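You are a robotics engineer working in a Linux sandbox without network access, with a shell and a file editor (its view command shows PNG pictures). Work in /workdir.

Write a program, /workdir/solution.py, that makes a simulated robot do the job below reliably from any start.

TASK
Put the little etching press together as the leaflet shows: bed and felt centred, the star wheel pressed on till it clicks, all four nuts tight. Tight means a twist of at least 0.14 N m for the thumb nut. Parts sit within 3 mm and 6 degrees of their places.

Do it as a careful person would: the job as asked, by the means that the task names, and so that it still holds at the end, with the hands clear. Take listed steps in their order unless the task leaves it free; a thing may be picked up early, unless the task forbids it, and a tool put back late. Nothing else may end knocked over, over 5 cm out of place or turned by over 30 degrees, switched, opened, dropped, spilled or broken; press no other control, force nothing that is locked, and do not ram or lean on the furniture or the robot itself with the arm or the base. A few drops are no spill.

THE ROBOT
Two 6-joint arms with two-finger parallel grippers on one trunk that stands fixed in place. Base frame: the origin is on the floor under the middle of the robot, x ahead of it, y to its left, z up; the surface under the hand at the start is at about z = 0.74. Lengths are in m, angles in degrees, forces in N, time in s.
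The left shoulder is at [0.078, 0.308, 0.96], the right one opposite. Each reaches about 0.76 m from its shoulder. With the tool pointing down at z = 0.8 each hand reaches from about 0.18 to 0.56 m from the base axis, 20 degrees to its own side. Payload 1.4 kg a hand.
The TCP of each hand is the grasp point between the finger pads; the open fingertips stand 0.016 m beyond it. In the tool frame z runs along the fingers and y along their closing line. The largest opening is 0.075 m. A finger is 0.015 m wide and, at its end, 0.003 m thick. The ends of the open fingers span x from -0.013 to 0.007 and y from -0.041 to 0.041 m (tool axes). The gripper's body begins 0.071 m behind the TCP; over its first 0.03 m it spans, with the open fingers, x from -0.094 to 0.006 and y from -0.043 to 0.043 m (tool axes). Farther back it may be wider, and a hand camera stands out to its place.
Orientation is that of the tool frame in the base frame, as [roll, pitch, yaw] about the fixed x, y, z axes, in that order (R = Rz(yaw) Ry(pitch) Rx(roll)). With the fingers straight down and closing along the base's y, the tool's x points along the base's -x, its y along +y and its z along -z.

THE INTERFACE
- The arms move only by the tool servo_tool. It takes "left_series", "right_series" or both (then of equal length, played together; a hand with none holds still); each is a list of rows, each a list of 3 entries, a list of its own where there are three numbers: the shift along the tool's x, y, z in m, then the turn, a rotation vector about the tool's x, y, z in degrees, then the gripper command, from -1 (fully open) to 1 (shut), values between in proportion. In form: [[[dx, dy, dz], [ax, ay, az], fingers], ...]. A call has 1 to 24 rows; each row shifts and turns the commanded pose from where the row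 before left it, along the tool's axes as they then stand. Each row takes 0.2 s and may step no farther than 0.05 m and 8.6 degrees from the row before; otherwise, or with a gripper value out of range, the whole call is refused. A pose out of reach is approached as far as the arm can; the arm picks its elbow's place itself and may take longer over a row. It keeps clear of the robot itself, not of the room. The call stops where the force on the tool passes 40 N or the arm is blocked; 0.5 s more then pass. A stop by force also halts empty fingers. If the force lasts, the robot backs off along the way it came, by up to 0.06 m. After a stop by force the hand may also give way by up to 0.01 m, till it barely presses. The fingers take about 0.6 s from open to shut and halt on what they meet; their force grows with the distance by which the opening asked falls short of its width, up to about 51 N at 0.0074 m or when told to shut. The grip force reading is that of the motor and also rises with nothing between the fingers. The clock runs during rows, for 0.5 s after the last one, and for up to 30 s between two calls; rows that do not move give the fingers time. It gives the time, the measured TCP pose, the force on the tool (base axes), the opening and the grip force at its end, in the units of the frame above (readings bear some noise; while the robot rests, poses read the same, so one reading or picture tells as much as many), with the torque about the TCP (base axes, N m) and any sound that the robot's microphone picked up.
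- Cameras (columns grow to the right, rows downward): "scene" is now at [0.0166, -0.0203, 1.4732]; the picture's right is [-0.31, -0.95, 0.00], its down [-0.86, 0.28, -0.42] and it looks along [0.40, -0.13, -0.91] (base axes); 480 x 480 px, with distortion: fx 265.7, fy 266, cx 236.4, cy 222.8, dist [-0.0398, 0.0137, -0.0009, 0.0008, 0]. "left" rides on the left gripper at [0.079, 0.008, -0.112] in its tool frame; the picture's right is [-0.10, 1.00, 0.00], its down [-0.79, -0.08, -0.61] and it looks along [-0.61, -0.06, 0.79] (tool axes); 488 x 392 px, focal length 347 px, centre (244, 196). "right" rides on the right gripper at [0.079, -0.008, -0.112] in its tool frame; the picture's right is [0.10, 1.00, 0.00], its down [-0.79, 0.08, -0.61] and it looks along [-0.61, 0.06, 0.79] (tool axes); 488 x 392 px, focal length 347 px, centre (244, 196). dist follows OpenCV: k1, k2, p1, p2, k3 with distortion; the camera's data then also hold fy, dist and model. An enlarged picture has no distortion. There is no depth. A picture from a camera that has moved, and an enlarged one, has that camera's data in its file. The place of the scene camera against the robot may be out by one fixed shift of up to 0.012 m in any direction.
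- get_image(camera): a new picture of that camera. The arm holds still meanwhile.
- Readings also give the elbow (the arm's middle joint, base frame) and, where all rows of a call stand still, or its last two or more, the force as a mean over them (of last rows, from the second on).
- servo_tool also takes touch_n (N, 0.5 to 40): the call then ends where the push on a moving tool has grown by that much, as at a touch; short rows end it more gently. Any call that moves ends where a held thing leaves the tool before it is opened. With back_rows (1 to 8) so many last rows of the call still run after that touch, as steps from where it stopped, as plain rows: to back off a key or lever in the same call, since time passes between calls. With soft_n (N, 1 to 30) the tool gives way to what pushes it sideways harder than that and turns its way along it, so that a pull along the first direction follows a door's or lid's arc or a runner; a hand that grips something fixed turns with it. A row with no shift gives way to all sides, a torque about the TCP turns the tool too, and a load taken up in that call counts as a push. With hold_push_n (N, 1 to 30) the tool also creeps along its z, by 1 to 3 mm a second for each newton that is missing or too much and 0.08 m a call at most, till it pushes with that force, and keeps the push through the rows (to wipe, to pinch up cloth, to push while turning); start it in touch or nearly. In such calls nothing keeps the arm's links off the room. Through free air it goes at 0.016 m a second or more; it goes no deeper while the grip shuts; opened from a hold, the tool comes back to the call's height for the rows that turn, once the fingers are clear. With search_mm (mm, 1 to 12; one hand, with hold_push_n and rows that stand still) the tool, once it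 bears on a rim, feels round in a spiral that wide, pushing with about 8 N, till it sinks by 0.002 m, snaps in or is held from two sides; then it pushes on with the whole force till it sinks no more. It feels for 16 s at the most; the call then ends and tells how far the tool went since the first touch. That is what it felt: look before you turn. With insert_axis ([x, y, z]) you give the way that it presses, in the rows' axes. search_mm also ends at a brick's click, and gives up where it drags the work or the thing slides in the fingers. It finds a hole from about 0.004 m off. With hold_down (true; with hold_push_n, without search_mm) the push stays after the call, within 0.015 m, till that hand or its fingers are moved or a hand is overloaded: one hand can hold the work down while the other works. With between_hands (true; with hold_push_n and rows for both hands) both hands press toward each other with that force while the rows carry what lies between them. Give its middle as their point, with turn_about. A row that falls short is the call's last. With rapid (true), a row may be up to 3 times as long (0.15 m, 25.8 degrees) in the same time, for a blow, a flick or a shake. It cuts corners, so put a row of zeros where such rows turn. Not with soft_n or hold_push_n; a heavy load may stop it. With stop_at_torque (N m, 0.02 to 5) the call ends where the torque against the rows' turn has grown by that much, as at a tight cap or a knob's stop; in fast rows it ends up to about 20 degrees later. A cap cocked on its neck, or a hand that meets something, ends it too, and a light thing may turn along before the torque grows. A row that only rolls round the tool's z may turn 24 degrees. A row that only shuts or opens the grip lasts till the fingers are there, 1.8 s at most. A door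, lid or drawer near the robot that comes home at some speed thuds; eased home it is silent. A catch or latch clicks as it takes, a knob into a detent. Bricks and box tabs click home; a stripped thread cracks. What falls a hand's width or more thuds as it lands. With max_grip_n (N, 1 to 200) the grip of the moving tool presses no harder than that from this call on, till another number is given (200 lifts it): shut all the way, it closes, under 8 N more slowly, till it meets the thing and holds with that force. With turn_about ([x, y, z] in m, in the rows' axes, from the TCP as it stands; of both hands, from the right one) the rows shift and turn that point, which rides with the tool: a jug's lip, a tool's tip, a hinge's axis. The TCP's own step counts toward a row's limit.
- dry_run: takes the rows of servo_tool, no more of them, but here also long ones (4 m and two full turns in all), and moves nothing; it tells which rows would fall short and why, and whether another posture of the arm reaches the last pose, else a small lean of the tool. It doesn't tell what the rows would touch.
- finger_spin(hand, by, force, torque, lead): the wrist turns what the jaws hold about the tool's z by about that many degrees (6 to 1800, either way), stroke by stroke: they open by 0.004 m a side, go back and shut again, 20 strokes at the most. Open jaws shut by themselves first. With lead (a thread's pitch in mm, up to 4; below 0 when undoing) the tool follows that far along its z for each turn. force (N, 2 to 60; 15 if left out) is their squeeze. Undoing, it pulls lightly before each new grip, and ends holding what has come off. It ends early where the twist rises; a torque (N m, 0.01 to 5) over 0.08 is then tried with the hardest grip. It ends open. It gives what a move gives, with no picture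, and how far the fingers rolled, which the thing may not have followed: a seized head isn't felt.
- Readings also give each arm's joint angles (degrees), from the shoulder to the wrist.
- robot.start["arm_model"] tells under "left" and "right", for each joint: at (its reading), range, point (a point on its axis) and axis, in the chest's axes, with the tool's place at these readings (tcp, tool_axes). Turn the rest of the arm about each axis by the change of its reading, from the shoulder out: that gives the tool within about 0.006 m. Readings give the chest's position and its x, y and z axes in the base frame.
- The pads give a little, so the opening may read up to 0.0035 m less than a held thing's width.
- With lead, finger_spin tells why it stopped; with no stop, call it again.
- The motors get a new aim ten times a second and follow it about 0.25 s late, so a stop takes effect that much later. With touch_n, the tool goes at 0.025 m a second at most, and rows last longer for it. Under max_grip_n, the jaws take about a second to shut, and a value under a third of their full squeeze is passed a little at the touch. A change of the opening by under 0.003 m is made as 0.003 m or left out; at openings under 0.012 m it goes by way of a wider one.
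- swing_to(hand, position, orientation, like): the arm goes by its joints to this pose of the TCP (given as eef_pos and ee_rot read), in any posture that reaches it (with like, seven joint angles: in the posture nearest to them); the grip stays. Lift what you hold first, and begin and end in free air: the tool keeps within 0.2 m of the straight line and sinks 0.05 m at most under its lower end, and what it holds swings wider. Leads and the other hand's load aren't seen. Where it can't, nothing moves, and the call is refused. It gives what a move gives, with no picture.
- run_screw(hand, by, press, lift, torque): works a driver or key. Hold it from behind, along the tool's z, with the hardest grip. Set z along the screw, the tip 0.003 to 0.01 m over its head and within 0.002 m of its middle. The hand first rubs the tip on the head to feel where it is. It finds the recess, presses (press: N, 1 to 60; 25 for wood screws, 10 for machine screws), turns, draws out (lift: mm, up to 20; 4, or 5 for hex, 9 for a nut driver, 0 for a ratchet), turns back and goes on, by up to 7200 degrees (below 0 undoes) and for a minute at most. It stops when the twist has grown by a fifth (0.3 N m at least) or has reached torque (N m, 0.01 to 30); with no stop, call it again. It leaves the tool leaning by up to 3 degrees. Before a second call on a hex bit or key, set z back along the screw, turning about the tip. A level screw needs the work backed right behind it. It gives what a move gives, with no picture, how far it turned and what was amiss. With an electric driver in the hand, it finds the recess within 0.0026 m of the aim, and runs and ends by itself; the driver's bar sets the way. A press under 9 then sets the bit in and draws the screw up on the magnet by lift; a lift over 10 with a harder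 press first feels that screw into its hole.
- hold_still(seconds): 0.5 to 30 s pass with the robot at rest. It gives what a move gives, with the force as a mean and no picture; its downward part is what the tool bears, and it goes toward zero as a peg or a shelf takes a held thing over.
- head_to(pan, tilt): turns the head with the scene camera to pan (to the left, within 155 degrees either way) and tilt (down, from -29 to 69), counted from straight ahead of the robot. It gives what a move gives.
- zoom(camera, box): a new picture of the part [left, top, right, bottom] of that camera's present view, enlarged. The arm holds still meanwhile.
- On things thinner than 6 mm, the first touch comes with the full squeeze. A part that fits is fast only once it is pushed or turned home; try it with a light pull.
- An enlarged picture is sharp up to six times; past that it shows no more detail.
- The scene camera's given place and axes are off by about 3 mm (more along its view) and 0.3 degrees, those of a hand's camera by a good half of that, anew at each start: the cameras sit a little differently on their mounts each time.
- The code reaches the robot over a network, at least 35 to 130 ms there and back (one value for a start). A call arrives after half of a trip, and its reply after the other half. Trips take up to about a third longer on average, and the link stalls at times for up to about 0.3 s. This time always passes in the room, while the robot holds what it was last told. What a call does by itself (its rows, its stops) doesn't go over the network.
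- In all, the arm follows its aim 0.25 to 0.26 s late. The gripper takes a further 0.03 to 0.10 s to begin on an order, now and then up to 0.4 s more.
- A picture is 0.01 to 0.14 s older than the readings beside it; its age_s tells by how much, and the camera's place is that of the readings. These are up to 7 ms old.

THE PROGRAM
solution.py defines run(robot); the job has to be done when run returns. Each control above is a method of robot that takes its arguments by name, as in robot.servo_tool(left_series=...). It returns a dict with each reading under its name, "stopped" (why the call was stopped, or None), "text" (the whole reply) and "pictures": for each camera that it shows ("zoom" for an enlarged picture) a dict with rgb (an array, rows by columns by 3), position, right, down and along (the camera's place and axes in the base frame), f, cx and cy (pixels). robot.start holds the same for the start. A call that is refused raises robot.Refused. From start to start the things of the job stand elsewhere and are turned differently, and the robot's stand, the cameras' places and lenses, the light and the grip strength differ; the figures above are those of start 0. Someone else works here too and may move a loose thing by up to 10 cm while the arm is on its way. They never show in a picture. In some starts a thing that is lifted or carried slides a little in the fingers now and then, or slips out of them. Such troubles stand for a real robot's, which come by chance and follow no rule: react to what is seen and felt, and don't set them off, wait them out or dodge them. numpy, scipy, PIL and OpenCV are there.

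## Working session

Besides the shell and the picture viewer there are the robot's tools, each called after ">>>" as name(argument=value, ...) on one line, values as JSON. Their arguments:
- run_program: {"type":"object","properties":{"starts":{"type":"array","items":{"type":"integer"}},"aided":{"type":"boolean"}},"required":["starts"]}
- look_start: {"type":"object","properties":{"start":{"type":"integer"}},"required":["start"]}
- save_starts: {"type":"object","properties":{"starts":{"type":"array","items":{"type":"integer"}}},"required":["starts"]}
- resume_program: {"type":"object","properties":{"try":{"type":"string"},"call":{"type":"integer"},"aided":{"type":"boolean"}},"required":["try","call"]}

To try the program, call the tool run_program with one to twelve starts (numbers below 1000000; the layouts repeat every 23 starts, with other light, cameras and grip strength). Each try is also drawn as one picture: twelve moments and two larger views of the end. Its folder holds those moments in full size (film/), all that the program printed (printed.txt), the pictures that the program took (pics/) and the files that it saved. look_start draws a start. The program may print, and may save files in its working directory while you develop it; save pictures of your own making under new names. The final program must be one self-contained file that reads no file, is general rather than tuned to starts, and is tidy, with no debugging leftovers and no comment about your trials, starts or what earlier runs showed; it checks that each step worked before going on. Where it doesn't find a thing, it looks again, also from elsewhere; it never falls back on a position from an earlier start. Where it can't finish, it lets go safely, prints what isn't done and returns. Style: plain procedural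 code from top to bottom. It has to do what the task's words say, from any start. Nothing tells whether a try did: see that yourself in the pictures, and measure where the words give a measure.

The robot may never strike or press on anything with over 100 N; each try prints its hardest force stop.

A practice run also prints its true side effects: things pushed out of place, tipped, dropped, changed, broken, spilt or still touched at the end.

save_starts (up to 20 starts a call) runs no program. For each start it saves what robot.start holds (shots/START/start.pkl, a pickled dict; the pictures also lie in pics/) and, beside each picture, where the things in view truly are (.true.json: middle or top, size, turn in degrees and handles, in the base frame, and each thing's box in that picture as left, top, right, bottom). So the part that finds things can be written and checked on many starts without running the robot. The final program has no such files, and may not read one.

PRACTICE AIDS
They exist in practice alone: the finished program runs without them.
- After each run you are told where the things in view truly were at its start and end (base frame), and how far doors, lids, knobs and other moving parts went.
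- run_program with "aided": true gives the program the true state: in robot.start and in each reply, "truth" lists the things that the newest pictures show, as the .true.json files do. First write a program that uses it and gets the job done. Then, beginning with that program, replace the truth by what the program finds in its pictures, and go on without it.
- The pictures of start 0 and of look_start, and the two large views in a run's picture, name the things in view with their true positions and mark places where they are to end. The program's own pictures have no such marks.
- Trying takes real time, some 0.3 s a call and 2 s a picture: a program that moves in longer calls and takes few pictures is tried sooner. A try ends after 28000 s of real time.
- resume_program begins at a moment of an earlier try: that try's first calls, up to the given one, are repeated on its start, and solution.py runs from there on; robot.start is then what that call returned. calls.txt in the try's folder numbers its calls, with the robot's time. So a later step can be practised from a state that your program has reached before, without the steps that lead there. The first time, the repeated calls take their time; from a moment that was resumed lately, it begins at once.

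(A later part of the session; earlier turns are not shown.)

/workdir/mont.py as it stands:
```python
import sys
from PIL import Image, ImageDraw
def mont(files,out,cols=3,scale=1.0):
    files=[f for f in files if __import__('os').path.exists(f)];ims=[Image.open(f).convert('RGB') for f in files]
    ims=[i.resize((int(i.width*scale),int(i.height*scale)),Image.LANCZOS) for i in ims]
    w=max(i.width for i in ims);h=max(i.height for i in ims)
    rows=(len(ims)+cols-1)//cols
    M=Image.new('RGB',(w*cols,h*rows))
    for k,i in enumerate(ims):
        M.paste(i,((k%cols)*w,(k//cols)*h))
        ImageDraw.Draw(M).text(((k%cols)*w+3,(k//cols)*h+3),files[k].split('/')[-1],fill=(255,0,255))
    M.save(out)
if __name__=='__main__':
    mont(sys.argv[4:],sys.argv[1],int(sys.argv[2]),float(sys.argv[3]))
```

```bash
cd /workdir; cat S.sh L.sh; W=170 ./L.sh 038 24 | awk '{print}' | sed -n 1,5p; grep -n "top" runs/038_start24/printed.txt | cut -c1-190 | sed -n 1,90p
```

```text
#!/bin/bash
# compact story of a run
grep -E "^\[" runs/$1_start$2/printed.txt | grep -vE "^\S+ \S+    (slide|see)|\] (measure|arrive|checkpoint|line_up|stroke|together|press |register|END)|stops so far|STOP servo_tool stopped in row [0-9]+ \(\w+ hand\): (touch|the torque)|${3:-XXXX}" | sed -E 's/\[\x27.*\x27\]$//; s/array//; s/servo_tool //; s/ +/ /g' | cut -c1-${W:-130}
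#!/bin/bash
# L.sh run start [pattern-to-drop]
grep -vE "^\S+ \S+    (slide|see)|^  |^Traceback|^<run_path>|${3:-XXXX}" runs/$1_start$2/printed.txt | cut -c1-${W:-165}
[15 t7] register base q0.78 [ 456. -129.  744.   -0.    0.   16.] 
[15 t7] register cheek q0.85 [551. 110. 749.  -0.  -0.  90.] 
[15 t7] register cheek q0.84 [551. 218. 749.  -0.  -0.  90.] 
[15 t7] register bed q0.84 [ 537. -358.  758.   -0.   -0.   87.] 
[15 t7] register bridge q0.86 [473. 111. 758.  -0.  -0.  90.] 
11:[15 t7] register top q0.68 [ 364. -329.  764.   -0.    0.   87.] 
23:[18 t28]    see left top True 0.73 n100 s2.1 [ 2.4 -7.5 -5.5 -0.  -0.   0. ] 
60:[49 t128]   STOP servo_tool stopped in row 7 (right hand): touch
123:[117 t254]   STOP servo_tool stopped in row 11 (left hand): touch
154:[135 t279]   STOP servo_tool stopped in row 10 (left hand): touch
449:[305 t536]   STOP servo_tool stopped in row 8 (right hand): touch
551:[374 t643]   STOP servo_tool stopped in row 5 (left hand): touch
791:[480 t807]    see right top True 0.65 n340 s2.7 [ 1.1  1.3 -3.5 -0.  -1.2 -0.7] 
794:[483 t810]    see right top True 0.65 n338 s1.9 [ 1.3  0.3 -2.   0.   0.2 -0.1] 
797:[486 t816] grip top right True cost 2.9 open 29.2 hold [  0.   5.  11. 116. 116. -21.] lean 21 
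799:[488 t818]    see right top True 0.71 n281 s1.7 [-1.3 -0.6  1.6  0.1  2.   0.1] 
804:[491 t825]    see right top True 0.73 n236 s0.9 [-0.3  2.2 -1.8  1.4  0.4  0.3] 
805:[491 t825] measure True top miss [ -9.9  -4.2 -49.4   0.1   0.   -0.1] in hand [  -3.   -0.   13. -116. -116.   21.] 
811:[493 t828]    see right top True 0.72 n238 s0.3 [-0.1  0.3 -0.2  0.   0.   0. ] 
816:[494 t828]    see scene top False 0.63 n10 s0.7 [ 1.5  0.  -3.4 -0.1 -0.   0. ] 
817:[494 t828] measure True top miss [ -6.   -2.8 -44.5  -0.4   0.    0. ] in hand [  -2.   -0.   13. -116. -117.   22.] 
823:[496 t831]    see right top True 0.70 n240 s0.6 [ 0.   0.  -0.  -0.  -0.  -0.1] 
828:[497 t831]    see scene top False 0.74 n13 s1.7 [-10.4   1.2  19.4   0.2   0.   -0.1] 
829:[497 t831] measure True top miss [ -2.4  -0.8 -40.7  -0.7   0.   -0.1] in hand [  -2.   -0.   13. -116. -117.   22.] 
833:[500 t838]   STOP servo_tool stopped in row 4 (right hand): touch
839:[501 t838]    see right top True 0.69 n238 s0.8 [-0.1 -0.1  0.5 -5.5 -1.7 -2.4] 
844:[502 t838]    see scene top False 0.79 n19 s0.8 [-3.9  0.3  7.7  0.  -0.  -0.1] 
845:[502 t838] measure True top miss [  1.7   1.5 -31.4  -5.7   0.    2.4] in hand [  -3.   -0.   13. -113. -116.   33.] 
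846:[503 t840]   STOP servo_tool stopped in row 4 (right hand): touch
852:[504 t840]    see right top True 0.69 n235 s1.2 [ 0.2 -3.1  2.5 -3.8 -1.2 -1. ] 
857:[505 t840]    see scene top False 0.00 n0  
858:[505 t840] measure True top miss [  1.2  -0.1 -33.1  -8.2   0.    2.3] in hand [  -1.   -1.    9. -111. -114.   38.] 
861:[506 t843] TROUBLE the top has turned too far in the fingers ['mount', 'advance', 'advance', 'insert']
862:Trouble: the top has turned too far in the fingers
865:[510 t856]    see right top True 0.76 n268 s1.4 [-0.1  0.6  0.3 -0.3 -0.  -0. ] 
867:[512 t859]   STOP servo_tool stopped in row 6 (right hand): touch
870:[516 t863]    see right top True 0.68 n333 s2.2 [ 4.6 -4.9 -1.8 -2.5  0.  -0.4] 
872:[520 t872]    see right top True 0.72 n342 s0.9 [ 0.6  0.4 -1.3  0.1  0.   0.1] 
875:[523 t875]    see right top True 0.72 n338 s3.0 [-1.3 -0.4 -1.5  0.3  0.   0.1] 
880:[528 t885] grip top right True cost 2.9 open 29.4 hold [  0.   5.  11. 116. 116. -21.] lean 22 
882:[530 t887]    see right top True 0.67 n275 s0.9 [-0.6  0.4  1.  -0.1  0.   0.3] 
887:[533 t898]    see right top True 0.71 n242 s1.1 [-0.1 -0.  -0.   0.1  0.  -0.1] 
888:[533 t898] measure True top miss [ -6.4  -4.8 -56.3  -1.1   0.    0.7] in hand [  -2.   -0.   11. -117. -116.   20.] 
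894:[535 t900]    see right top True 0.71 n242 s0.4 [-0.  -0.1  0.  -0.  -0.  -0. ] 
899:[536 t900]    see scene top True 0.68 n38 s2.1 [ 10.8  -0.7 -18.1  -0.1  -0.   -0.1] 
900:[536 t900] measure True top miss [ -2.9  -1.8 -46.7  -0.5   0.   -0.3] in hand [  -2.   -0.   11. -117. -116.   20.] 
906:[538 t904]    see right top True 0.71 n242 s0.5 [-0.1  0.  -0.1  0.   0.  -0. ] 
911:[539 t904]    see scene top True 0.66 n38 s2.4 [ 10.   -0.6 -16.4   0.    0.   -0.1] 
912:[539 t904] measure True top miss [ -0.8  -0.3 -42.9   0.1   0.   -0.3] in hand [  -2.   -0.   11. -117. -116.   20.] 
916:[542 t912]   STOP servo_tool stopped in row 7 (right hand): touch
922:[543 t912]    see right top False 0.39 n154 s3.3 [-0.2  1.9 -1.9 -0.8 -0.2  0.3] 
927:[544 t912]    see scene top False 0.47 n21 s1.1 [ 2.6 -0.4 -4.4  0.1  0.  -0.5] 
928:[544 t912] measure False top miss [  0.3   3.4 -10.6   0.2   0.   -0. ] in hand [  -2.   -0.   11. -117. -116.   20.] 
929:[545 t914]   STOP servo_tool stopped in row 4 (right hand): touch
935:[546 t914]    see right top False 0.39 n165 s2.6 [ 0.2  1.6 -1.2 -0.8 -0.3  0.3] 
940:[547 t914]    see scene top True 0.55 n29 s2.6 [-1.5 -0.9  1.   0.2  0.   0.8] 
941:[547 t914] measure True top miss [-0.8  3.8 -9.9  0.8  0.  -0.6] in hand [  -1.    0.   11. -118. -116.   20.] 
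948:[550 t918]    see right top False 0.26 n242 s4.2 [-0.3  0.4 -0.8 -2.  -0.6 -1.6] 
949:[550 t918] measure False top miss [  0.1  -0.6 -52.    0.2   0.   -0.1] in hand [  -1.    0.   11. -118. -116.   20.] 
954:[553 t926]    see left top False 0.43 n156 s6.6 [ 3.4 -7.3 -5.9  0.4  0.1  2.6] 
955:[553 t926] measure False top miss [  1.5   0.6 -53.7   0.4   0.   -0.2] in hand [  -1.    0.   11. -118. -116.   20.] 
961:[557 t935]    see right top False 0.28 n238 s4.1 [-0.7  2.6 -2.5 -1.4 -0.4 -0.8] 
966:[558 t935]    see scene top False 0.47 n89 s2.9 [-9.1  1.  16.3  0.6  0.2 -1.1] 
967:[558 t935] measure False top miss [ -0.7   0.3 -46.1   0.5   0.    0. ] in hand [  -1.    0.   11. -118. -116.   20.] 
973:[560 t938]    see right top False 0.24 n240 s2.6 [ 0.2  0.2 -0.4 -1.5 -0.5 -0.3] 
978:[561 t938]    see scene top False 0.42 n60 s2.7 [-7.4  1.4 15.2 -0.1 -0.  -0.3] 
979:[561 t938] measure False top miss [ -1.6   0.2 -43.8  -0.1   0.   -0.1] in hand [  -1.    0.   11. -118. -116.   20.] 
983:[564 t946]   STOP servo_tool stopped in row 6 (right hand): touch
989:[565 t946]    see right top False 0.40 n153 s3.5 [ 1.6 -1.6  0.1 -1.1 -0.4 -0.3] 
994:[566 t946]    see scene top True 0.53 n28 s1.0 [-1.8  0.2  2.2  0.3  0.1 -0.2] 
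995:[566 t946] measure True top miss [-0.8  3.3 -9.8  0.8  0.  -0.3] in hand [  -1.    0.   11. -118. -116.   20.] 
1001:[569 t949]    see right top False 0.37 n153 s3.4 [ 0.8  0.9 -0.7 -2.  -0.6  0.2] 
1006:[570 t949]    see scene top True 0.58 n32 s1.6 [-0.9 -0.3  0.1  0.5  0.1  0.5] 
1007:[570 t949] measure True top miss [-1.1  3.7 -9.3  1.2  0.  -0.5] in hand [  -1.    1.   12. -118. -116.   19.] 
1014:[573 t954]    see right top False 0.26 n238 s2.8 [-0.1  1.1 -0.6 -1.6 -0.5 -0.5] 
1015:[573 t954] measure False top miss [ -2.4  -3.6 -52.5  -0.1   0.   -0.2] in hand [  -1.    1.   11. -118. -116.   19.] 
1021:[575 t956]    see right top False 0.25 n244 s2.5 [-0.2  0.8  0.4 -0.7 -0.2 -0.8] 
1026:[576 t956]    see scene top True 0.51 n89 s4.9 [-11.5   1.1  23.1  -0.3  -0.1  -1.9] 
1027:[576 t956] measure True top miss [ -6.1   1.5 -46.9  -0.    0.   -2.6] in hand [  -1.    0.   11. -117. -117.   19.] 
1033:[578 t960]    see right top False 0.30 n242 s2.2 [ 0.6 -0.2 -0.6 -0.5 -0.1 -0.5] 
1038:[579 t960]    see scene top True 0.55 n98 s4.0 [-10.   -0.   17.9  -0.3  -0.1  -1.3] 
1039:[579 t960] measure True top miss [  3.1  -5.4 -42.5  -0.9   0.    4. ] in hand [  -1.    0.   11. -116. -116.   18.] 
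1046:[585 t974]   STOP servo_tool stopped in row 5 (right hand): touch
1052:[586 t974]    see right top False 0.37 n185 s4.7 [ 0.6 -0.3 -0.1 -1.5 -0.4  2.1] 
1057:[587 t974]    see scene top True 0.53 n44 s1.3 [ 2.2 -0.2 -2.9 -0.4 -0.1 -0.4] 
1058:[587 t974] measure True top miss [ -1.2  -3.4 -15.7  -1.2   0.    0.4] in hand [  -1.    0.   11. -115. -116.   18.] 
1059:[588 t976]   STOP servo_tool stopped in row 5 (right hand): touch
1065:[589 t976]    see right top False 0.37 n183 s3.7 [ 1.4 -0.2 -0.3 -1.6 -0.5  0.8] 
1070:[590 t976]    see scene top False 0.48 n52 s1.9 [-9.5  1.  17.6  0.8  0.2 -0.6] 
1071:[590 t976] measure False top miss [ -0.8  -3.  -15.5  -1.1   0.    0.5] in hand [  -1.    0.   11. -115. -116.   18.] 
1078:[593 t980]    see right top False 0.28 n244 s3.9 [ 0.4  1.6 -0.6 -0.7 -0.2 -1.8] 
1079:[593 t980] measure False top miss [ -3.2  -6.1 -52.7  -0.6   0.   -0.2] in hand [  -1.    0.   11. -115. -116.   18.] 
1085:[595 t983]    see right top False 0.26 n239 s3.0 [-0.2  1.3 -1.7 -1.5 -0.5 -0.5] 
1090:[596 t983]    see scene top True 0.51 n82 s1.3 [ 0.7  0.1 -2.   0.1  0.   0.7] 
1091:[596 t983] measure True top miss [ -2.2  -4.6 -45.6  -0.3   0.   -1.1] in hand [  -1.    0.   11. -116. -116.   18.] 
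```

```bash
cd /workdir; cat dev/aid.py
```

```text
import pickle,time,os,sys
np.set_printoptions(precision=2,suppress=True,linewidth=200)
NAMES={'press base':'base','side cheek':'cheek','guide roller':'guide','long drive roller':'drive','star wheel':'wheel','press bed':'bed','press felt':'felt','black top roller':'top','pressure block':'block','bridge bar':'bridge','thumb nut':'nut'}
def draw(view,shape,T,things=(),k=1.0,img=None,col=(255,0,255)):
    if img is None: img=cv2.resize(view.rgb,None,fx=k,fy=k,interpolation=cv2.INTER_CUBIC)
    for u,v in edge_samples(shape,T,view,where(view.camera),things).uv*k-0.5: cv2.circle(img,(int(u*16),int(v*16)),8,col,-1,cv2.LINE_AA,4)
    return img
def sheet(ims,f,cols=2):
    h=max(i.shape[0] for i in ims);w=max(i.shape[1] for i in ims);M=np.zeros((h*((len(ims)+cols-1)//cols),w*cols,3),np.uint8)
    for k,i in enumerate(ims): M[k//cols*h:k//cols*h+i.shape[0],k%cols*w:k%cols*w+i.shape[1]]=i
    cv2.imwrite(f,M[...,::-1])

# ---- development logging
world.shots=[];world.calls=0
def log(*a):
    print(f"[{world.calls} t{world.now:.0f}]",*a,flush=True)
world.now=0;world.truth={}
class Spy:
    def __init__(s,r): s.r=r;s.start=r.start;s.Refused=r.Refused
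    def __getattr__(s,n):
        def f(**k):
            if world.calls>3300: print('CAP');sys.stdout.flush();raise SystemExit
            r=getattr(s.r,n)(**k);world.calls+=1;world.now=r.get('time',world.now)
            for t in r.get('truth') or []: world.truth[t['name'],t.get('id',tuple(np.round(t['centre'],2)))]=t
            if r.get('truth'): world.newest=r['truth']
            if r.get('stopped'): log('  STOP',n,r['stopped'].split('; the commanded')[0].replace('the force on the tool changed by as much as was asked','touch'))
            keys=('right joints allow','left joints allow','time:','left_','right_','chest','head pan','stopped')
            extra=[l for l in r['text'].split('\n') if l.strip() and not l.startswith(keys)]
            if n!='zoom' and extra: log('  TEXT',n,' | '.join(extra)[:400])
            return r
        return f
def snap(view,name,parts=None,k=None):
    img=None;k=k or 1.0
    img=cv2.resize(view.rgb,None,fx=k,fy=k,interpolation=cv2.INTER_CUBIC)
    for p in parts or [p for p in world.parts if p.found]:
        if (apply(inverse(where(view.camera))@where(p),p.shape.corners)[:,2]>20).all(): draw(view,p.shape,where(p),screens(p,view),k,img)
    cv2.putText(img,name,(4,16),0,.55,(255,255,0),2)
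    cv2.imwrite(f'v_{world.calls:04d}_{name.replace(" ","_")}.jpg',img[...,::-1],[1,88])
def off_truth(p):
    c=spot(where(p),(p.shape.low+p.shape.high)/2);ts=[t for t in getattr(world,'newest',[]) if NAMES.get(t['name'])==p.kind]
    if not ts: return ''
    return min((c-np.array(t['centre'])*1000 for t in ts),key=norm).round(1)
if 'sight' in globals() and __name__!='off' and 'lib' not in sys.modules:
    _sight=sight
    def sight(part,view,*a,**k):
        before=where(part);ok=_sight(part,view,*a,**k);f=part.last
        log('   see',view.camera.name,part.kind,ok,f'{f.score:.2f} n{f.amount:.0f}',f's{f.surprise:.1f} {f.step.round(1)}' if f.score else '',off_truth(part))
        return ok
    _look=look
    def look(camera,parts,*a,**k):
        r=_look(camera,parts,*a,**k);snap(world.view,camera.name+' '+parts[-1].kind,parts);return r
    _slide=slide
    def slide(arm,goal,*a,**k):
        r=_slide(arm,goal,*a,**k);log('   slide',arm.name,'miss',between(arm.tool,goal).round(1),'F',arm.force);return r

class Pk(pickle.Pickler):
    def persistent_id(s,o):
        if o is Record: return 'R'
        if isinstance(o,Spy): return 'robot'
        if o is getattr(world,'view',0) or o is getattr(world,'overview',0): return 'none'
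        for k,v in SHAPES.items():
            if o is v: return k
    def reducer_override(s,o):
        if isinstance(o,Record): return (Record,(),o.__dict__)
        return NotImplemented
class Up(pickle.Unpickler):
    def persistent_load(s,k): return Record if k=='R' else None if k in('robot','none') else SHAPES[k]
def save(name=''):
    with open(f'ck_{world.calls:04d}.pkl','wb') as f: Pk(f).dump(world.__dict__)
    log('checkpoint',name)
def restore(robot):
    if not os.path.exists('/workdir/dev/resume.txt') or robot.start['time']==0: return False
    t,n=open('/workdir/dev/resume.txt').read().split()
    world.__dict__.update(Up(open(f'/workdir/runs/{t}/ck_{int(n):04d}.pkl','rb')).load());world.robot=Spy(robot);world.calls0=world.calls
    log('restored',robot.start['time']);return True
def traced(name,show=None):
    f=globals()[name]
    def g(*a,**k):
        t0=time.process_time();r=f(*a,**k)
        log(name,show(r,*a,**k) if show else r,f'cpu{time.process_time()-t0:.0f}' if time.process_time()-t0>3 else '');return r
    globals()[name]=g
def P6(T): return between(np.eye(4),T).round(0)
if 'sight' in globals() and __name__!='off' and 'lib' not in sys.modules:
    traced('better_stances',lambda r,*k:f'{[P6(T)[[0,1,5]] for T in r[:2]]}')
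    traced('grip',lambda r,p,c:f'{p.kind} {c.arm.name} {r} cost {c.cost:.1f} open {c.arm.opening:.1f} hold {P6(c.hold)} lean {angle_between(c.arm.tool[:3,2],-Z):.0f}')
    traced('lower',lambda r,a,p,*k:f'{r} drop {p.drop} miss {seat_miss(a.load,p.seat).round(1)}')
    traced('line_up',lambda r,a,s,*h:f'miss {seat_miss(a.load,s).round(1)}')
    traced('together',lambda r,A,H,p,*k:f'n {len(p)} {r} '+str([(between(a.tool,p[-1]@h).round(1),a.force) for a,h in zip(A,H)]))
    traced('haul',lambda r,c,p:f'miss {between(where(world.base),p[-1]).round(1)}')
    traced('put_down',lambda r,a,T:f'{P6(T)}')
    traced('release',lambda r,a,p:f'{p.number} '+str([(q.kind,seat_miss(q,SEATS[q.kind][q.number]).round(1)) for q in mounted() if q is world.latest]));traced('follow_base',lambda r,v:f'{r} {P6(world.base.T)}')
    _lg=let_go
    def let_go(a,*k): world.latest=a.load;_lg(a,*k)
    traced('draw_nearer',lambda r,p:f'{r} {P6(where(p))}');traced('set_aside',lambda r,p,*k:f'{r} {p.kind} {P6(where(p))}');traced('register',lambda r,p,v,f:f'{p.kind} q{f.quality:.2f} {P6(where(p))}');traced('push_in',lambda r,a,*k,**kk:f'{r and r[:60]} {k} F {a.force} T {a.torque} miss {seat_miss(a.load,world.seat_now).round(1)}')
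    traced('measure',lambda r,p,s,c:(setattr(world,'seat_now',s),f'{r} {p.kind} miss {seat_miss(p,s).round(1)} in hand {P6(p.T) if is_arm(p.on) else ""}')[1])
    traced('arrive',lambda r,a,g,u:f'{between(a.tool,g).round(1)}');traced('hold_down',lambda r,a,s:f'{r} F {a.force}')
    _nr=note_reply;world.wrench=[]
    def note_reply(reply):
        r=_nr(reply)
        world.wrench.append((world.calls,bool(reply['stopped']),[(solve(a,a.aim),a.read.copy(),a.force,a.torque) for a in world.arms]))
        return r
```

```bash
cd /workdir; ls runs/038_start24 | grep -E "v_05[3-6]" | tr '\n' ' '; cd runs/038_start24; python3 ../../mont.py /tmp/m.png 3 0.9 v_0535_right_top.jpg v_0538_right_top.jpg v_0543_right_top.jpg v_0544_scene_top.jpg v_0550_right_top.jpg v_0553_left_top.jpg
```

```text
v_0530_right_top.jpg v_0533_right_top.jpg v_0535_right_top.jpg v_0536_scene_top.jpg v_0538_right_top.jpg v_0539_scene_top.jpg v_0543_right_top.jpg v_0544_scene_top.jpg v_0546_right_top.jpg v_0547_scene_top.jpg v_0550_right_top.jpg v_0553_left_top.jpg v_0557_right_top.jpg v_0558_scene_top.jpg v_0560_right_top.jpg v_0561_scene_top.jpg v_0565_right_top.jpg v_0566_scene_top.jpg v_0569_right_top.jpg 
```

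View /tmp/m.png

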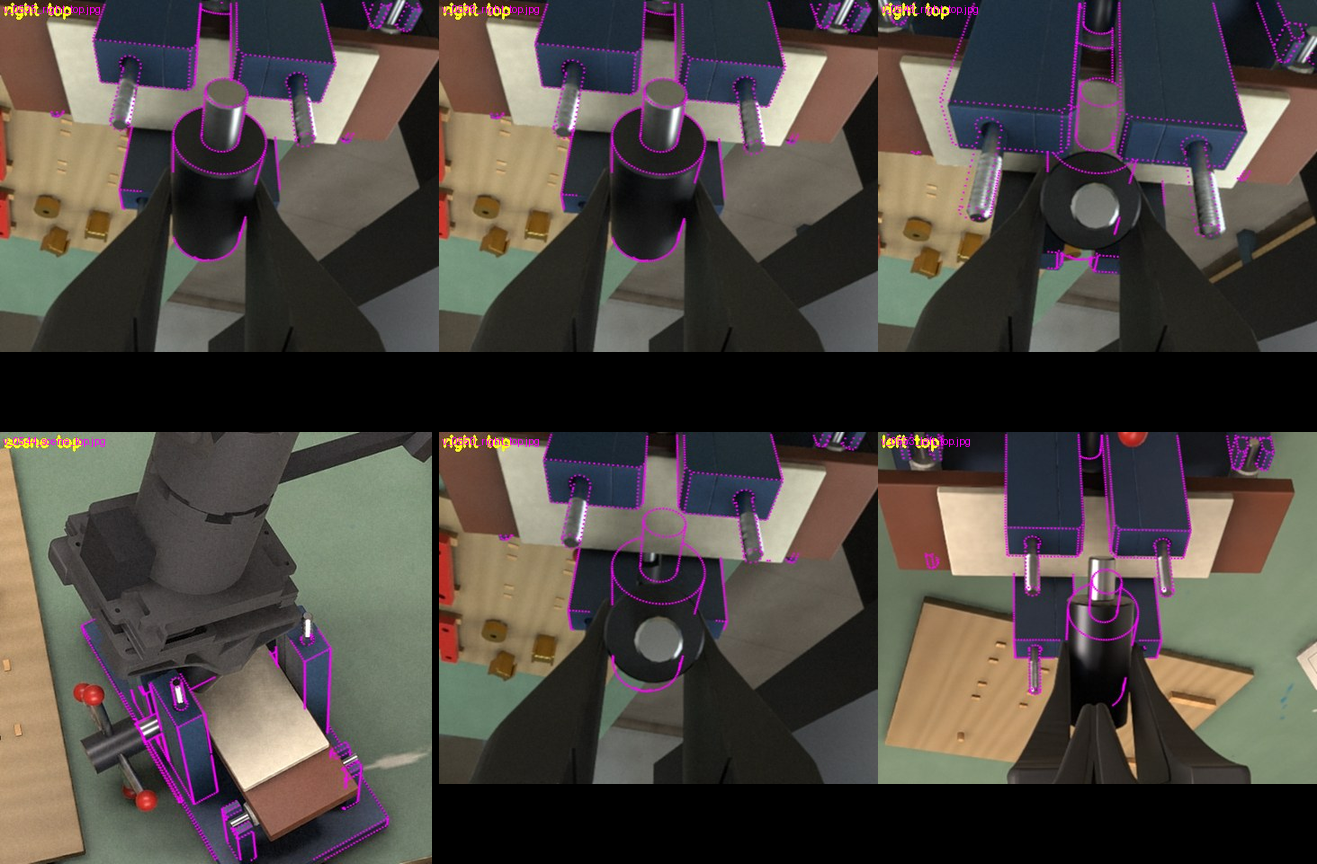

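```bash
cd /workdir; cat src/40* src/50*
```

```text
# ---------------------------------------------------------------- what is known, and how well

world = Record(robot=None, cov=np.zeros((0, 0)), bodies=[], parts=[], fixtures=[], boards=[], arms=[], scene=None,
               base=None, table=None, racks=[], bumps=[], phantoms=[], clicked=False, dice=np.random.default_rng(0))

USUAL_LOAD = np.array([0, 9, 5, 0.4, 0, 0])
PLAY = np.array([0.17, 0.06, 0.04, 0.05, 0.1, 0.08])
WANDER = np.array([0.05, 0.07, 0.07, 0.1, 0.1, 0.1])


def claim(sigmas):
    """Add unknowns with these standard deviations to the filter and return their indices."""
    count = len(world.cov)
    world.cov = np.pad(world.cov, (0, len(sigmas)))
    world.cov[count:, count:] = np.diag(np.square(sigmas))
    return slice(count, count + len(sigmas))


def six(mm, degrees):
    """Standard deviations of a pose; each argument is one number, or a pair for level and upright."""
    return np.concatenate([np.broadcast_to(v, 2)[[0, 0, 1]] for v in (mm, degrees)]).astype(float)


def add_body(T, sigmas, on=None, **more):
    """A rigid body with pose T in the frame of what it is on: an arm, another body or (None) the room."""
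    body = Record(T=T, on=on, slot=claim(sigmas), **more)
    world.bodies.append(body)
    return body


def is_arm(thing):
    return hasattr(thing, 'side')


def error_terms(arm, u, play):
    """A joint is off by a constant, by its sag, by its play and by a wandering rest: the four factors."""
    return np.stack([1 + 0 * u, gravity_load(arm, u) - USUAL_LOAD, play + 0 * u, 1 + 0 * u], axis=-2)


def joint_error(arm, u, play=0):
    return (error_terms(arm, u, play) * arm.error).sum(-2)


def true_joints(arm):
    return arm.read + joint_error(arm, arm.read, arm.play)


def where(thing):
    """The pose of a body, or of an arm's tool, in the room."""
    if thing is None:
        return np.eye(4)
    return thing.tool if is_arm(thing) else where(thing.on) @ thing.T


def both(R):
    return np.kron(np.eye(2), R[:3, :3])


def lever(offset):
    """How a point at an offset shifts and turns with a nudge."""
    L = np.eye(6)
    L[:3, 3:] = np.cross(np.eye(3), offset).T * RAD
    return L


def sway(thing, point):
    """How a point riding on a thing shifts and turns with each unknown of the filter."""
    J = np.zeros((6, len(world.cov)))
    if thing is None:
        return J
    if is_arm(thing):
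        frames = links(thing, true_joints(thing))
        axes = [T[:3, :3] @ axis for T, axis in zip(frames, JOINT_AXES)]
        screws = np.array([np.r_[np.cross(a, point - spot(T)) * RAD, a] for T, a in zip(frames, axes)]).T
        J[:, thing.slot] = np.hstack([screws * term for term in error_terms(thing, thing.read, thing.play)])
        return J
    J[:, thing.slot] = lever(point - spot(where(thing))) @ both(where(thing.on))
    return J + sway(thing.on, point)


def absorb(H, information, pull):
    """Kalman update with a measurement of H @ unknowns, given by its information matrix and vector."""
    cross = world.cov @ H.T
    gain = cross @ np.linalg.inv(np.eye(len(H)) + information @ H @ cross)
    change = gain @ pull
    world.cov = world.cov - gain @ information @ cross.T
    world.cov = (world.cov + world.cov.T) / 2
    for body in world.bodies:
        body.T = nudge(body.T, change[body.slot])
    for arm in world.arms:
        arm.error += change[arm.slot].reshape(4, 6)
        arm.tool = forward(arm, true_joints(arm))


def spread(body, sigmas):
    """The covariance of a body's pose if it shifts, and turns about its middle or the fingers, by sigmas."""
    pivot = PINCH if is_arm(body.on) else spot(body.T, (body.shape.low + body.shape.high) / 2)
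    L = lever(spot(body.T) - pivot) * sigmas
    return L @ L.T


def assume(body, T, sigmas):
    """Take it as measured that a body has the pose T on what it is on."""
    information = np.linalg.inv(spread(body, sigmas))
    absorb(np.eye(len(world.cov))[body.slot], information, information @ between(body.T, T))


def loosen(body, sigmas):
    """Allow for the body having moved."""
    world.cov[body.slot, body.slot] += spread(body, sigmas)


def unsettle(arm):
    """Allow for the joints having given way, unread, to a new load."""
    rest = slice(arm.slot.stop - 6, arm.slot.stop)
    world.cov[rest, rest] += np.diag(WANDER ** 2)


def attach(body, holder):
    """From now on the body rides on holder."""
    T = where(body)
    F = both(where(holder)).T @ (sway(body, spot(T)) - sway(holder, spot(T)))
    rows = F @ world.cov
    rows[:, body.slot] = rows @ F.T
    world.cov[body.slot, :], world.cov[:, body.slot] = rows, rows.T
    body.T, body.on = inverse(where(holder)) @ T, holder


def restart(body, T, sigmas, holder=None):
    """Forget where a body was, and begin anew from a pose in the room."""
    world.cov[body.slot, :] = world.cov[:, body.slot] = 0
    body.T, body.on = inverse(where(holder)) @ T, holder
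    loosen(body, sigmas)


def note_joints(arm, u):
    """Follow the arm to new joint readings."""
    change = u - arm.read
    play = np.clip(arm.play + change / PLAY, -1, 1)
    keep = np.exp(-np.abs(change).max() / 25)
    rest = slice(arm.slot.stop - 6, arm.slot.stop)
    world.cov[rest, :] *= keep
    world.cov[:, rest] *= keep
    world.cov[rest, rest] += np.diag((1 - keep ** 2) * WANDER ** 2 + (0.15 * PLAY * (play - arm.play)) ** 2)
    arm.error[3] *= keep
    arm.read, arm.play = u, play
    arm.tool = forward(arm, true_joints(arm))


def tool_reading(reply, arm):
    T = shift(np.array(reply[arm.name + '_eef_pos']) * 1000)
    T[:3, :3] = Rotation.from_euler('xyz', reply[arm.name + '_ee_rot'], degrees=True).as_matrix()
    return T


def camera_reading(picture):
    U, _, V = np.linalg.svd(np.c_[picture['right'], picture['down'], picture['along']])
    return frame(np.array(picture['position']) * 1000, *(U @ V).T)


def add_camera(name, picture, T, sigmas, on=None):
    height, width = picture['rgb'].shape[:2]
    return add_body(T, sigmas, on, name=name, given=T, size=np.array([width, height]), f=picture['f'],
                    centre=np.array([picture['cx'], picture['cy']]), barrel=picture.get('dist', [0, 0])[:2])


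def wake(robot):
    """Set up the arms and cameras from the first readings."""
    world.robot = robot
    pictures = robot.start['pictures']
    world.scene = add_camera('scene', pictures['scene'], camera_reading(pictures['scene']), six(7, 0.4))
    for name, side in (('left', 1), ('right', -1)):
        sigmas = np.r_[2, 2.5, 2, 3, 1.5, 2.5, 0, 0.25, 0.25, 0.3, 0.3, 0.3, 0.04 + 0 * PLAY, WANDER]
        arm = Record(name=name, side=side, slot=claim(sigmas), error=np.zeros((4, 6)), play=np.zeros(6), load=None,
                     opening=robot.start[name + '_opening'] * 1000, fingers=-1.0, force=np.zeros(3))
        arm.error[2] = -PLAY
        arm.aim = tool_reading(robot.start, arm)
        arm.read = solve(arm, arm.aim)
        arm.tool = arm.aim
        arm.camera = add_camera(name, pictures[name], inverse(arm.aim) @ camera_reading(pictures[name]),
                                six(1.5, 0.25), arm)
        world.arms.append(arm)


# ---------------------------------------------------------------- fitting models to pictures

NOTHING = Record(score=0.0, amount=0.0, surprise=0.0)


def pixels(view, points):
    """Where points given in the camera's frame lie in a view."""
    return points[..., :2] / np.maximum(points[..., 2:], 1) * view.f + view.centre


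def make_view(camera, rgb, f, centre):
    return Record(camera=camera, rgb=rgb, f=f, centre=np.array(centre), size=np.array(rgb.shape[1::-1]),
                  smooth=cv2.GaussianBlur(rgb.astype(np.float32), (0, 0), 0.8))


def zoom(camera, low, high, most=6):
    """An enlarged view of at least this box of the camera's picture."""
    share = np.clip(((high - low) / camera.size).max(), 1 / most, 1)
    half = camera.size * share / 2
    middle = np.clip((low + high) / 2, half, camera.size - half)
    box_ = np.r_[middle - half, middle + half].clip(0, np.tile(camera.size, 2))
    picture = world.robot.zoom(camera=camera.name, box=box_.tolist())['pictures']['zoom']
    if camera.on is not None:
        note_joints(camera.on, solve(camera.on, camera_reading(picture) @ inverse(camera.given)))
    return make_view(camera, picture['rgb'], picture['f'], (picture['cx'], picture['cy']))


def plain_pixels(camera, points):
    """Where points of the room lie in a camera's own picture, with the lens's distortion."""
    seen = apply(inverse(where(camera)), points)
    flat = (seen[:, :2] / np.maximum(seen[:, 2:], 1)).clip(-1.2, 1.2)
    r2 = (flat ** 2).sum(1, keepdims=True)
    return flat * (1 + camera.barrel[0] * r2 + camera.barrel[1] * r2 ** 2) * camera.f + camera.centre


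def zoom_on(camera, points, margin=8.0):
    """An enlarged view of points of the room, with a margin in mm around them."""
    uv = plain_pixels(camera, points)
    pad = margin * camera.f / norm(points - spot(where(camera))).min()
    return zoom(camera, (uv.min(0) - pad).clip(0, camera.size), (uv.max(0) + pad).clip(0, camera.size),
                6 if camera.on is None else 4)


def screens(part, view):
    """All that may hide a part from a camera: shapes, their poses and how much to shrink them by."""
    things = [(board.shape, where(board), 2.5) for board in world.boards]
    things += [(body.shape, where(body), 0.12) for body in world.parts if body is not part and body.found]
    things += [(gripper_shape(round(arm.opening), arm is not view.camera.on), arm.tool, -0.6) for arm in world.arms]
    return things + [(limb, T, 0) for arm in world.arms for limb, T in limbs(arm, true_joints(arm))]


def in_sight(points, eye, things):
    """Which points of the room none of the things hides from eye."""
    clear = np.ones(len(points), bool)
    if not len(points):
        return clear
    middle = points.mean(0)
    spread, way = norm(points - middle).max(), unit(middle - eye)
    for shape, T, slack in things:
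        centre = spot(T, (shape.low + shape.high) / 2) - eye
        off = norm(centre - way * np.clip(centre @ way, 0, norm(middle - eye)))
        if off < spread + norm(shape.high - shape.low) / 2 and clear.any():
            back = inverse(T)
            clear[clear] = ~hidden(shape, apply(back, points[clear]), spot(back, eye), slack)
    return clear


def edge_samples(shape, T, view, C, things):
    """The visible edge points of a shape at T from a camera at C, with their pixels, normals and weights."""
    eye = spot(inverse(T), spot(C))
    points, tangents = outline(shape, eye)
    M = inverse(C) @ T
    seen = apply(M, points)
    uv = pixels(view, seen)
    keep = np.flatnonzero((seen[:, 2] > 20) & ((uv > 3) & (uv < view.size - 4)).all(1))
    keep = keep[~hidden(shape, points[keep], eye)]
    keep = keep[in_sight(apply(T, points[keep]), spot(C), things)]
    way = (pixels(view, apply(M, points[keep] + 0.1 * tangents[keep])) - uv[keep]) * 10
    return Record(points=points[keep], uv=uv[keep], normals=unit(way)[:, ::-1] * [-1, 1],
                  weights=np.minimum(1, norm(way) * shape.step / 3))


def edge_slopes(samples, T, view, C):
    """How far each sample moves along its normal for a nudge of the shape."""
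    room = apply(T, samples.points)
    seen = apply(inverse(C), room)
    slope = np.c_[samples.normals, -(samples.normals * seen[:, :2]).sum(1) / seen[:, 2]] * view.f / seen[:, 2:]
    slope = slope @ C[:3, :3].T
    return np.c_[slope, np.cross(room - spot(T), slope) * RAD], pixels(view, seen)


def nearby_edges(view, samples, reach):
    """The four strongest edges of the picture along each sample's normal: their offsets and strengths (0 to 1)."""
    steps = np.arange(-reach - 2, reach + 3, dtype=np.float32)
    profile = 0
    for aside in (-1.5, 0, 1.5):
        start = samples.uv - 0.5 + samples.normals[:, ::-1] * [aside, -aside]
        grid = (start[:, None] + samples.normals[:, None] * steps[:, None]).astype(np.float32)
        profile = profile + cv2.remap(view.smooth, grid, None, cv2.INTER_LINEAR, borderMode=cv2.BORDER_REPLICATE)
    slope = norm(profile[:, 2:] - profile[:, :-2]) / 6
    a, b, c = slope[:, :-2], slope[:, 1:-1], slope[:, 2:]
    peaks = np.where((b > a) & (b >= c), b, 0)
    offsets = (steps[2:-2] + 0.5 * (a - c) / np.minimum(a - 2 * b + c, -1e-6)) * (peaks > 0)
    best = np.argsort(-peaks, axis=1)[:, :4]
    peaks = np.take_along_axis(peaks, best, 1)
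    return np.take_along_axis(offsets, best, 1), peaks ** 2 / (peaks ** 2 + 4.0 ** 2)


def likely_shifts(view, samples, reach, count):
    """The shifts (pixels) within reach at which the samples lie best on edges of their own direction."""
    low = (samples.uv.min(0) - reach - 4).clip(0).astype(int) // 2 * 2
    high = np.minimum(samples.uv.max(0) + reach + 4, view.size).astype(int) // 2 * 2
    small = cv2.resize(view.smooth[low[1]:high[1], low[0]:high[0]], None, fx=0.5, fy=0.5, interpolation=cv2.INTER_AREA)
    gx, gy = cv2.Sobel(small, -1, 1, 0) / 8, cv2.Sobel(small, -1, 0, 1) / 8
    r = int(reach / 2)
    bins = np.round(np.arctan2(samples.normals[:, 1], samples.normals[:, 0]) / np.pi * 8).astype(int) % 8
    cells = np.round((samples.uv - low) / 2 - 0.5).astype(int)
    votes = np.zeros((2 * r + 1, 2 * r + 1), np.float32)
    for b in np.unique(bins):
        c, s = np.cos(b * np.pi / 8), np.sin(b * np.pi / 8)
        head_on, aside = ((gx * c + gy * s) ** 2).sum(2), ((gy * c - gx * s) ** 2).sum(2)
        match = cv2.GaussianBlur((head_on / (head_on + 4 * aside + 25)).astype(np.float32), (0, 0), 1)
        match = cv2.copyMakeBorder(match, r, r + 2, r, r + 2, cv2.BORDER_CONSTANT, value=0.1)
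        for (u, v), weight in zip(cells[bins == b], samples.weights[bins == b]):
            votes += weight * match[v:v + 2 * r + 1, u:u + 2 * r + 1]
    peaks = np.argwhere(votes == cv2.dilate(votes, np.ones((5, 5), np.uint8)))
    return (peaks[np.argsort(-votes[tuple(peaks.T)])[:count], ::-1] - r) * 2.0


def settle(shape, T, step, view, C, things, prior, doubt):
    """Refine the nudge that lays a shape on the picture's edges, from about doubt pixels off."""
    stages = [(20, (8, 6, 4, 3)), (10, (3, 2.5, 2, 1.5)), (5, (1.5, 1, 1, 0.8))]
    for reach, widths in stages[0 if doubt > 3.5 else 1:]:
        samples = edge_samples(shape, nudge(T, step), view, C, things)
        if samples.weights.sum() < 8:
            return NOTHING
        offsets, strengths = nearby_edges(view, samples, reach)
        for width in np.repeat(widths, 2):
            J, uv = edge_slopes(samples, nudge(T, step), view, C)
            misses = offsets - ((uv - samples.uv) * samples.normals).sum(1, keepdims=True)
            shares = strengths * np.exp(-0.5 * (misses / width) ** 2)
            shares /= shares.sum(1, keepdims=True) + 0.15
            information = J.T @ (J * (shares.sum(1) * samples.weights / width ** 2)[:, None])
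            pull = J.T @ ((shares * misses).sum(1) * samples.weights / width ** 2) + information @ step
            step = np.linalg.solve(information + prior, pull)
    amount = samples.weights.sum()
    return Record(score=shares.sum(1) @ samples.weights / amount, amount=amount, step=step, information=information,
                  pull=pull, surprise=np.sqrt(step @ prior @ step), T=nudge(T, step))


def fit(shape, T, cov, view, things, tries=3):
    """The best fit of a shape expected at T with the covariance cov; its score runs from 0 to about 0.85."""
    C = where(view.camera)
    samples = edge_samples(shape, T, view, C, things)
    if samples.weights.sum() < 8:
        return NOTHING
    cov = cov + 1e-4 * np.eye(6)
    prior = np.linalg.inv(cov)
    J = edge_slopes(samples, T, view, C)[0]
    doubt = np.sqrt(np.percentile(((J @ cov) * J).sum(1), 90))
    starts = [np.zeros(6)]
    if doubt > 3.5:
        shifts = likely_shifts(view, samples, min(3 * doubt, 150), tries)
        starts = [np.linalg.solve(J.T @ J / 100 + prior, J.T @ (samples.normals @ s) / 100) for s in shifts]
    fits = [settle(shape, T, step, view, C, things, prior, doubt) for step in starts]
    return max(fits, key=lambda found: found.score and found.score - 0.002 * found.surprise ** 2)


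def relative_sway(thing, camera, point):
    return sway(thing, point) - sway(camera, point)


def fit_error(part, view, rough=0.0):
    """The covariance of what even the best fit of a part gets wrong; it is largest along the line of sight."""
    way = spot(where(part), (part.shape.low + part.shape.high) / 2) - spot(where(view.camera))
    blur = 0.08 + 0.0005 * norm(way)
    cov = np.diag(six(blur + 4 * rough, 0.1 + 25 * blur / part.shape.radius + rough) ** 2)
    cov[:3, :3] += np.outer(way, way) * ((0.006 if view.camera.on else 0.025) + 1.2 * blur / part.shape.radius) ** 2
    return cov


def learn(part, view, found):
    """Update the filter with a fit; say whether the change was small enough to be taken at its word."""
    rough = 0.1 * max(norm(found.step[3:]), norm(found.step[:3]) / 5) * (view.camera.on is not None)
    rough *= rough > 0.2
    damp = np.linalg.inv(np.eye(6) + found.information @ fit_error(part, view, rough))
    absorb(relative_sway(part, view.camera, spot(where(part))), damp @ found.information, damp @ found.pull)
    return not rough


def try_fit(part, view, extra=np.zeros(6)):
    """Fit a part where it is expected, with extra standard deviations allowed for its pose."""
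    T = where(part)
    H = relative_sway(part, view.camera, spot(T))
    R = both(where(part.on))
    cov = H @ world.cov @ H.T + R @ spread(part, extra) @ R.T + fit_error(part, view) / 2
    no_spin = np.eye(6) - np.outer(*2 * [np.r_[0 * Z, T[:3, 1]]]) * (part.kind in ROLLERS)
    return fit(part.shape, T, no_spin @ cov @ no_spin, view, screens(part, view))


def mover(part):
    """What has moved if a part is not where it was: the whole press, if the part is held fast in it."""
    return world.base if part.seated and part.kind in ('cheek', 'guide', 'drive', 'top', 'block') else part


def slack_of(part):
    """How much a part may have moved unnoticed."""
    if part.on is None and part is world.base:
        return six((5, 0.01), (0.01, 4))
    if part.seated and part.kind in ('bridge', 'nut'):
        return six((0.4, 1.5), 3)
    return six(3, 8) if is_arm(part.on) else six((6, 1.5), (2, 8)) if part.on is None else six(2.5, 4)


def sight(part, view, least=0.5):
    """Fit a part to a view and, if it is there or has moved just a little, learn from it."""
    found = try_fit(part, view)
    in_other_hand = is_arm(part.on) and part.on is not view.camera.on
    if found.amount > 45 and not in_other_hand and (found.score < 0.74 or found.surprise > 3.5):
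        slack = slack_of(mover(part))
        moved = try_fit(part, view, slack)
        better = moved.score > max(least + 0.08, found.score + (0.05 if found.surprise < 3.5 else -0.01))
        better &= moved.surprise < 3.5 or part.kind in LAYERS or not part.seated
        if better and (part.on is not None or part is world.base or colour_share(part, moved.T, view) > 0.35):
            loosen(mover(part), slack)
            found = moved
    part.last = found
    if found.score < least or found.surprise > (6 if found.amount > 45 else 3) or found.amount < 25:
        return False
    for _ in range(2):
        if found.score < least or learn(part, view, found):
            break
        found = try_fit(part, view)
    return True


def look(camera, parts, points=None, margin=8.0):
    """Take an enlarged picture of some parts (or of the points given) and return those that were seen in it."""
    if points is None:
        points = np.concatenate([apply(where(part), part.shape.corners) for part in parts])
    H = relative_sway(parts[0], camera, points.mean(0))
    view = zoom_on(camera, points, margin + 2 * np.sqrt(np.diag(H @ world.cov @ H.T)[:3].max()))
    world.view = view
    return [part for part in parts if sight(part, view)]
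```

```bash
cd /workdir; cat dev/ins.py; python3 dev/ins.py top 5 runs/034_start* runs/035* runs/036* runs/037* runs/038* 2>&1 | cut -c1-200 | head -70
```

```text
import re,sys,glob,numpy as np
kind=sys.argv[1];most=int(sys.argv[2])
for f in sorted(sum([glob.glob(f'/workdir/runs/{r}_start*/printed.txt') for r in sys.argv[3:]],[])):
    cur=None;n=0
    for l in open(f):
        l=re.sub(r' +',' ',l.strip()).replace('[ ','[')
        m=re.search(r'\] grip (\w+) (\w+) True.*hold (\[.*\]) lean (\d+)',l)
        if m: cur=m[1];n=0;head=f"{f.split('/')[3]} {m[2][0]} {m[3]}".replace('. ',' ').replace('.]',']');firstm=None
        if cur!=kind: continue
        m=re.search(r'line_up miss (\[.*?\])',l)
        if m: lu=np.fromstring(m[1][1:-1],sep=' ');firstm=None
        m=re.search(r'measure \w+ \w+ miss (\[.*?\])',l)
        if m and firstm is None: firstm=np.fromstring(m[1][1:-1],sep=' ')
        m=re.search(r'lower (\w+) drop (\S+) miss (\[.*?\])',l)
        if m and n<most:
            e=np.fromstring(m[3][1:-1],sep=' ')
            print(head if not n else '      ',m[1][0],'up',*lu[[0,1,2,3,5]],'| end',*e[[0,1,2,3,5]]);n+=1
```

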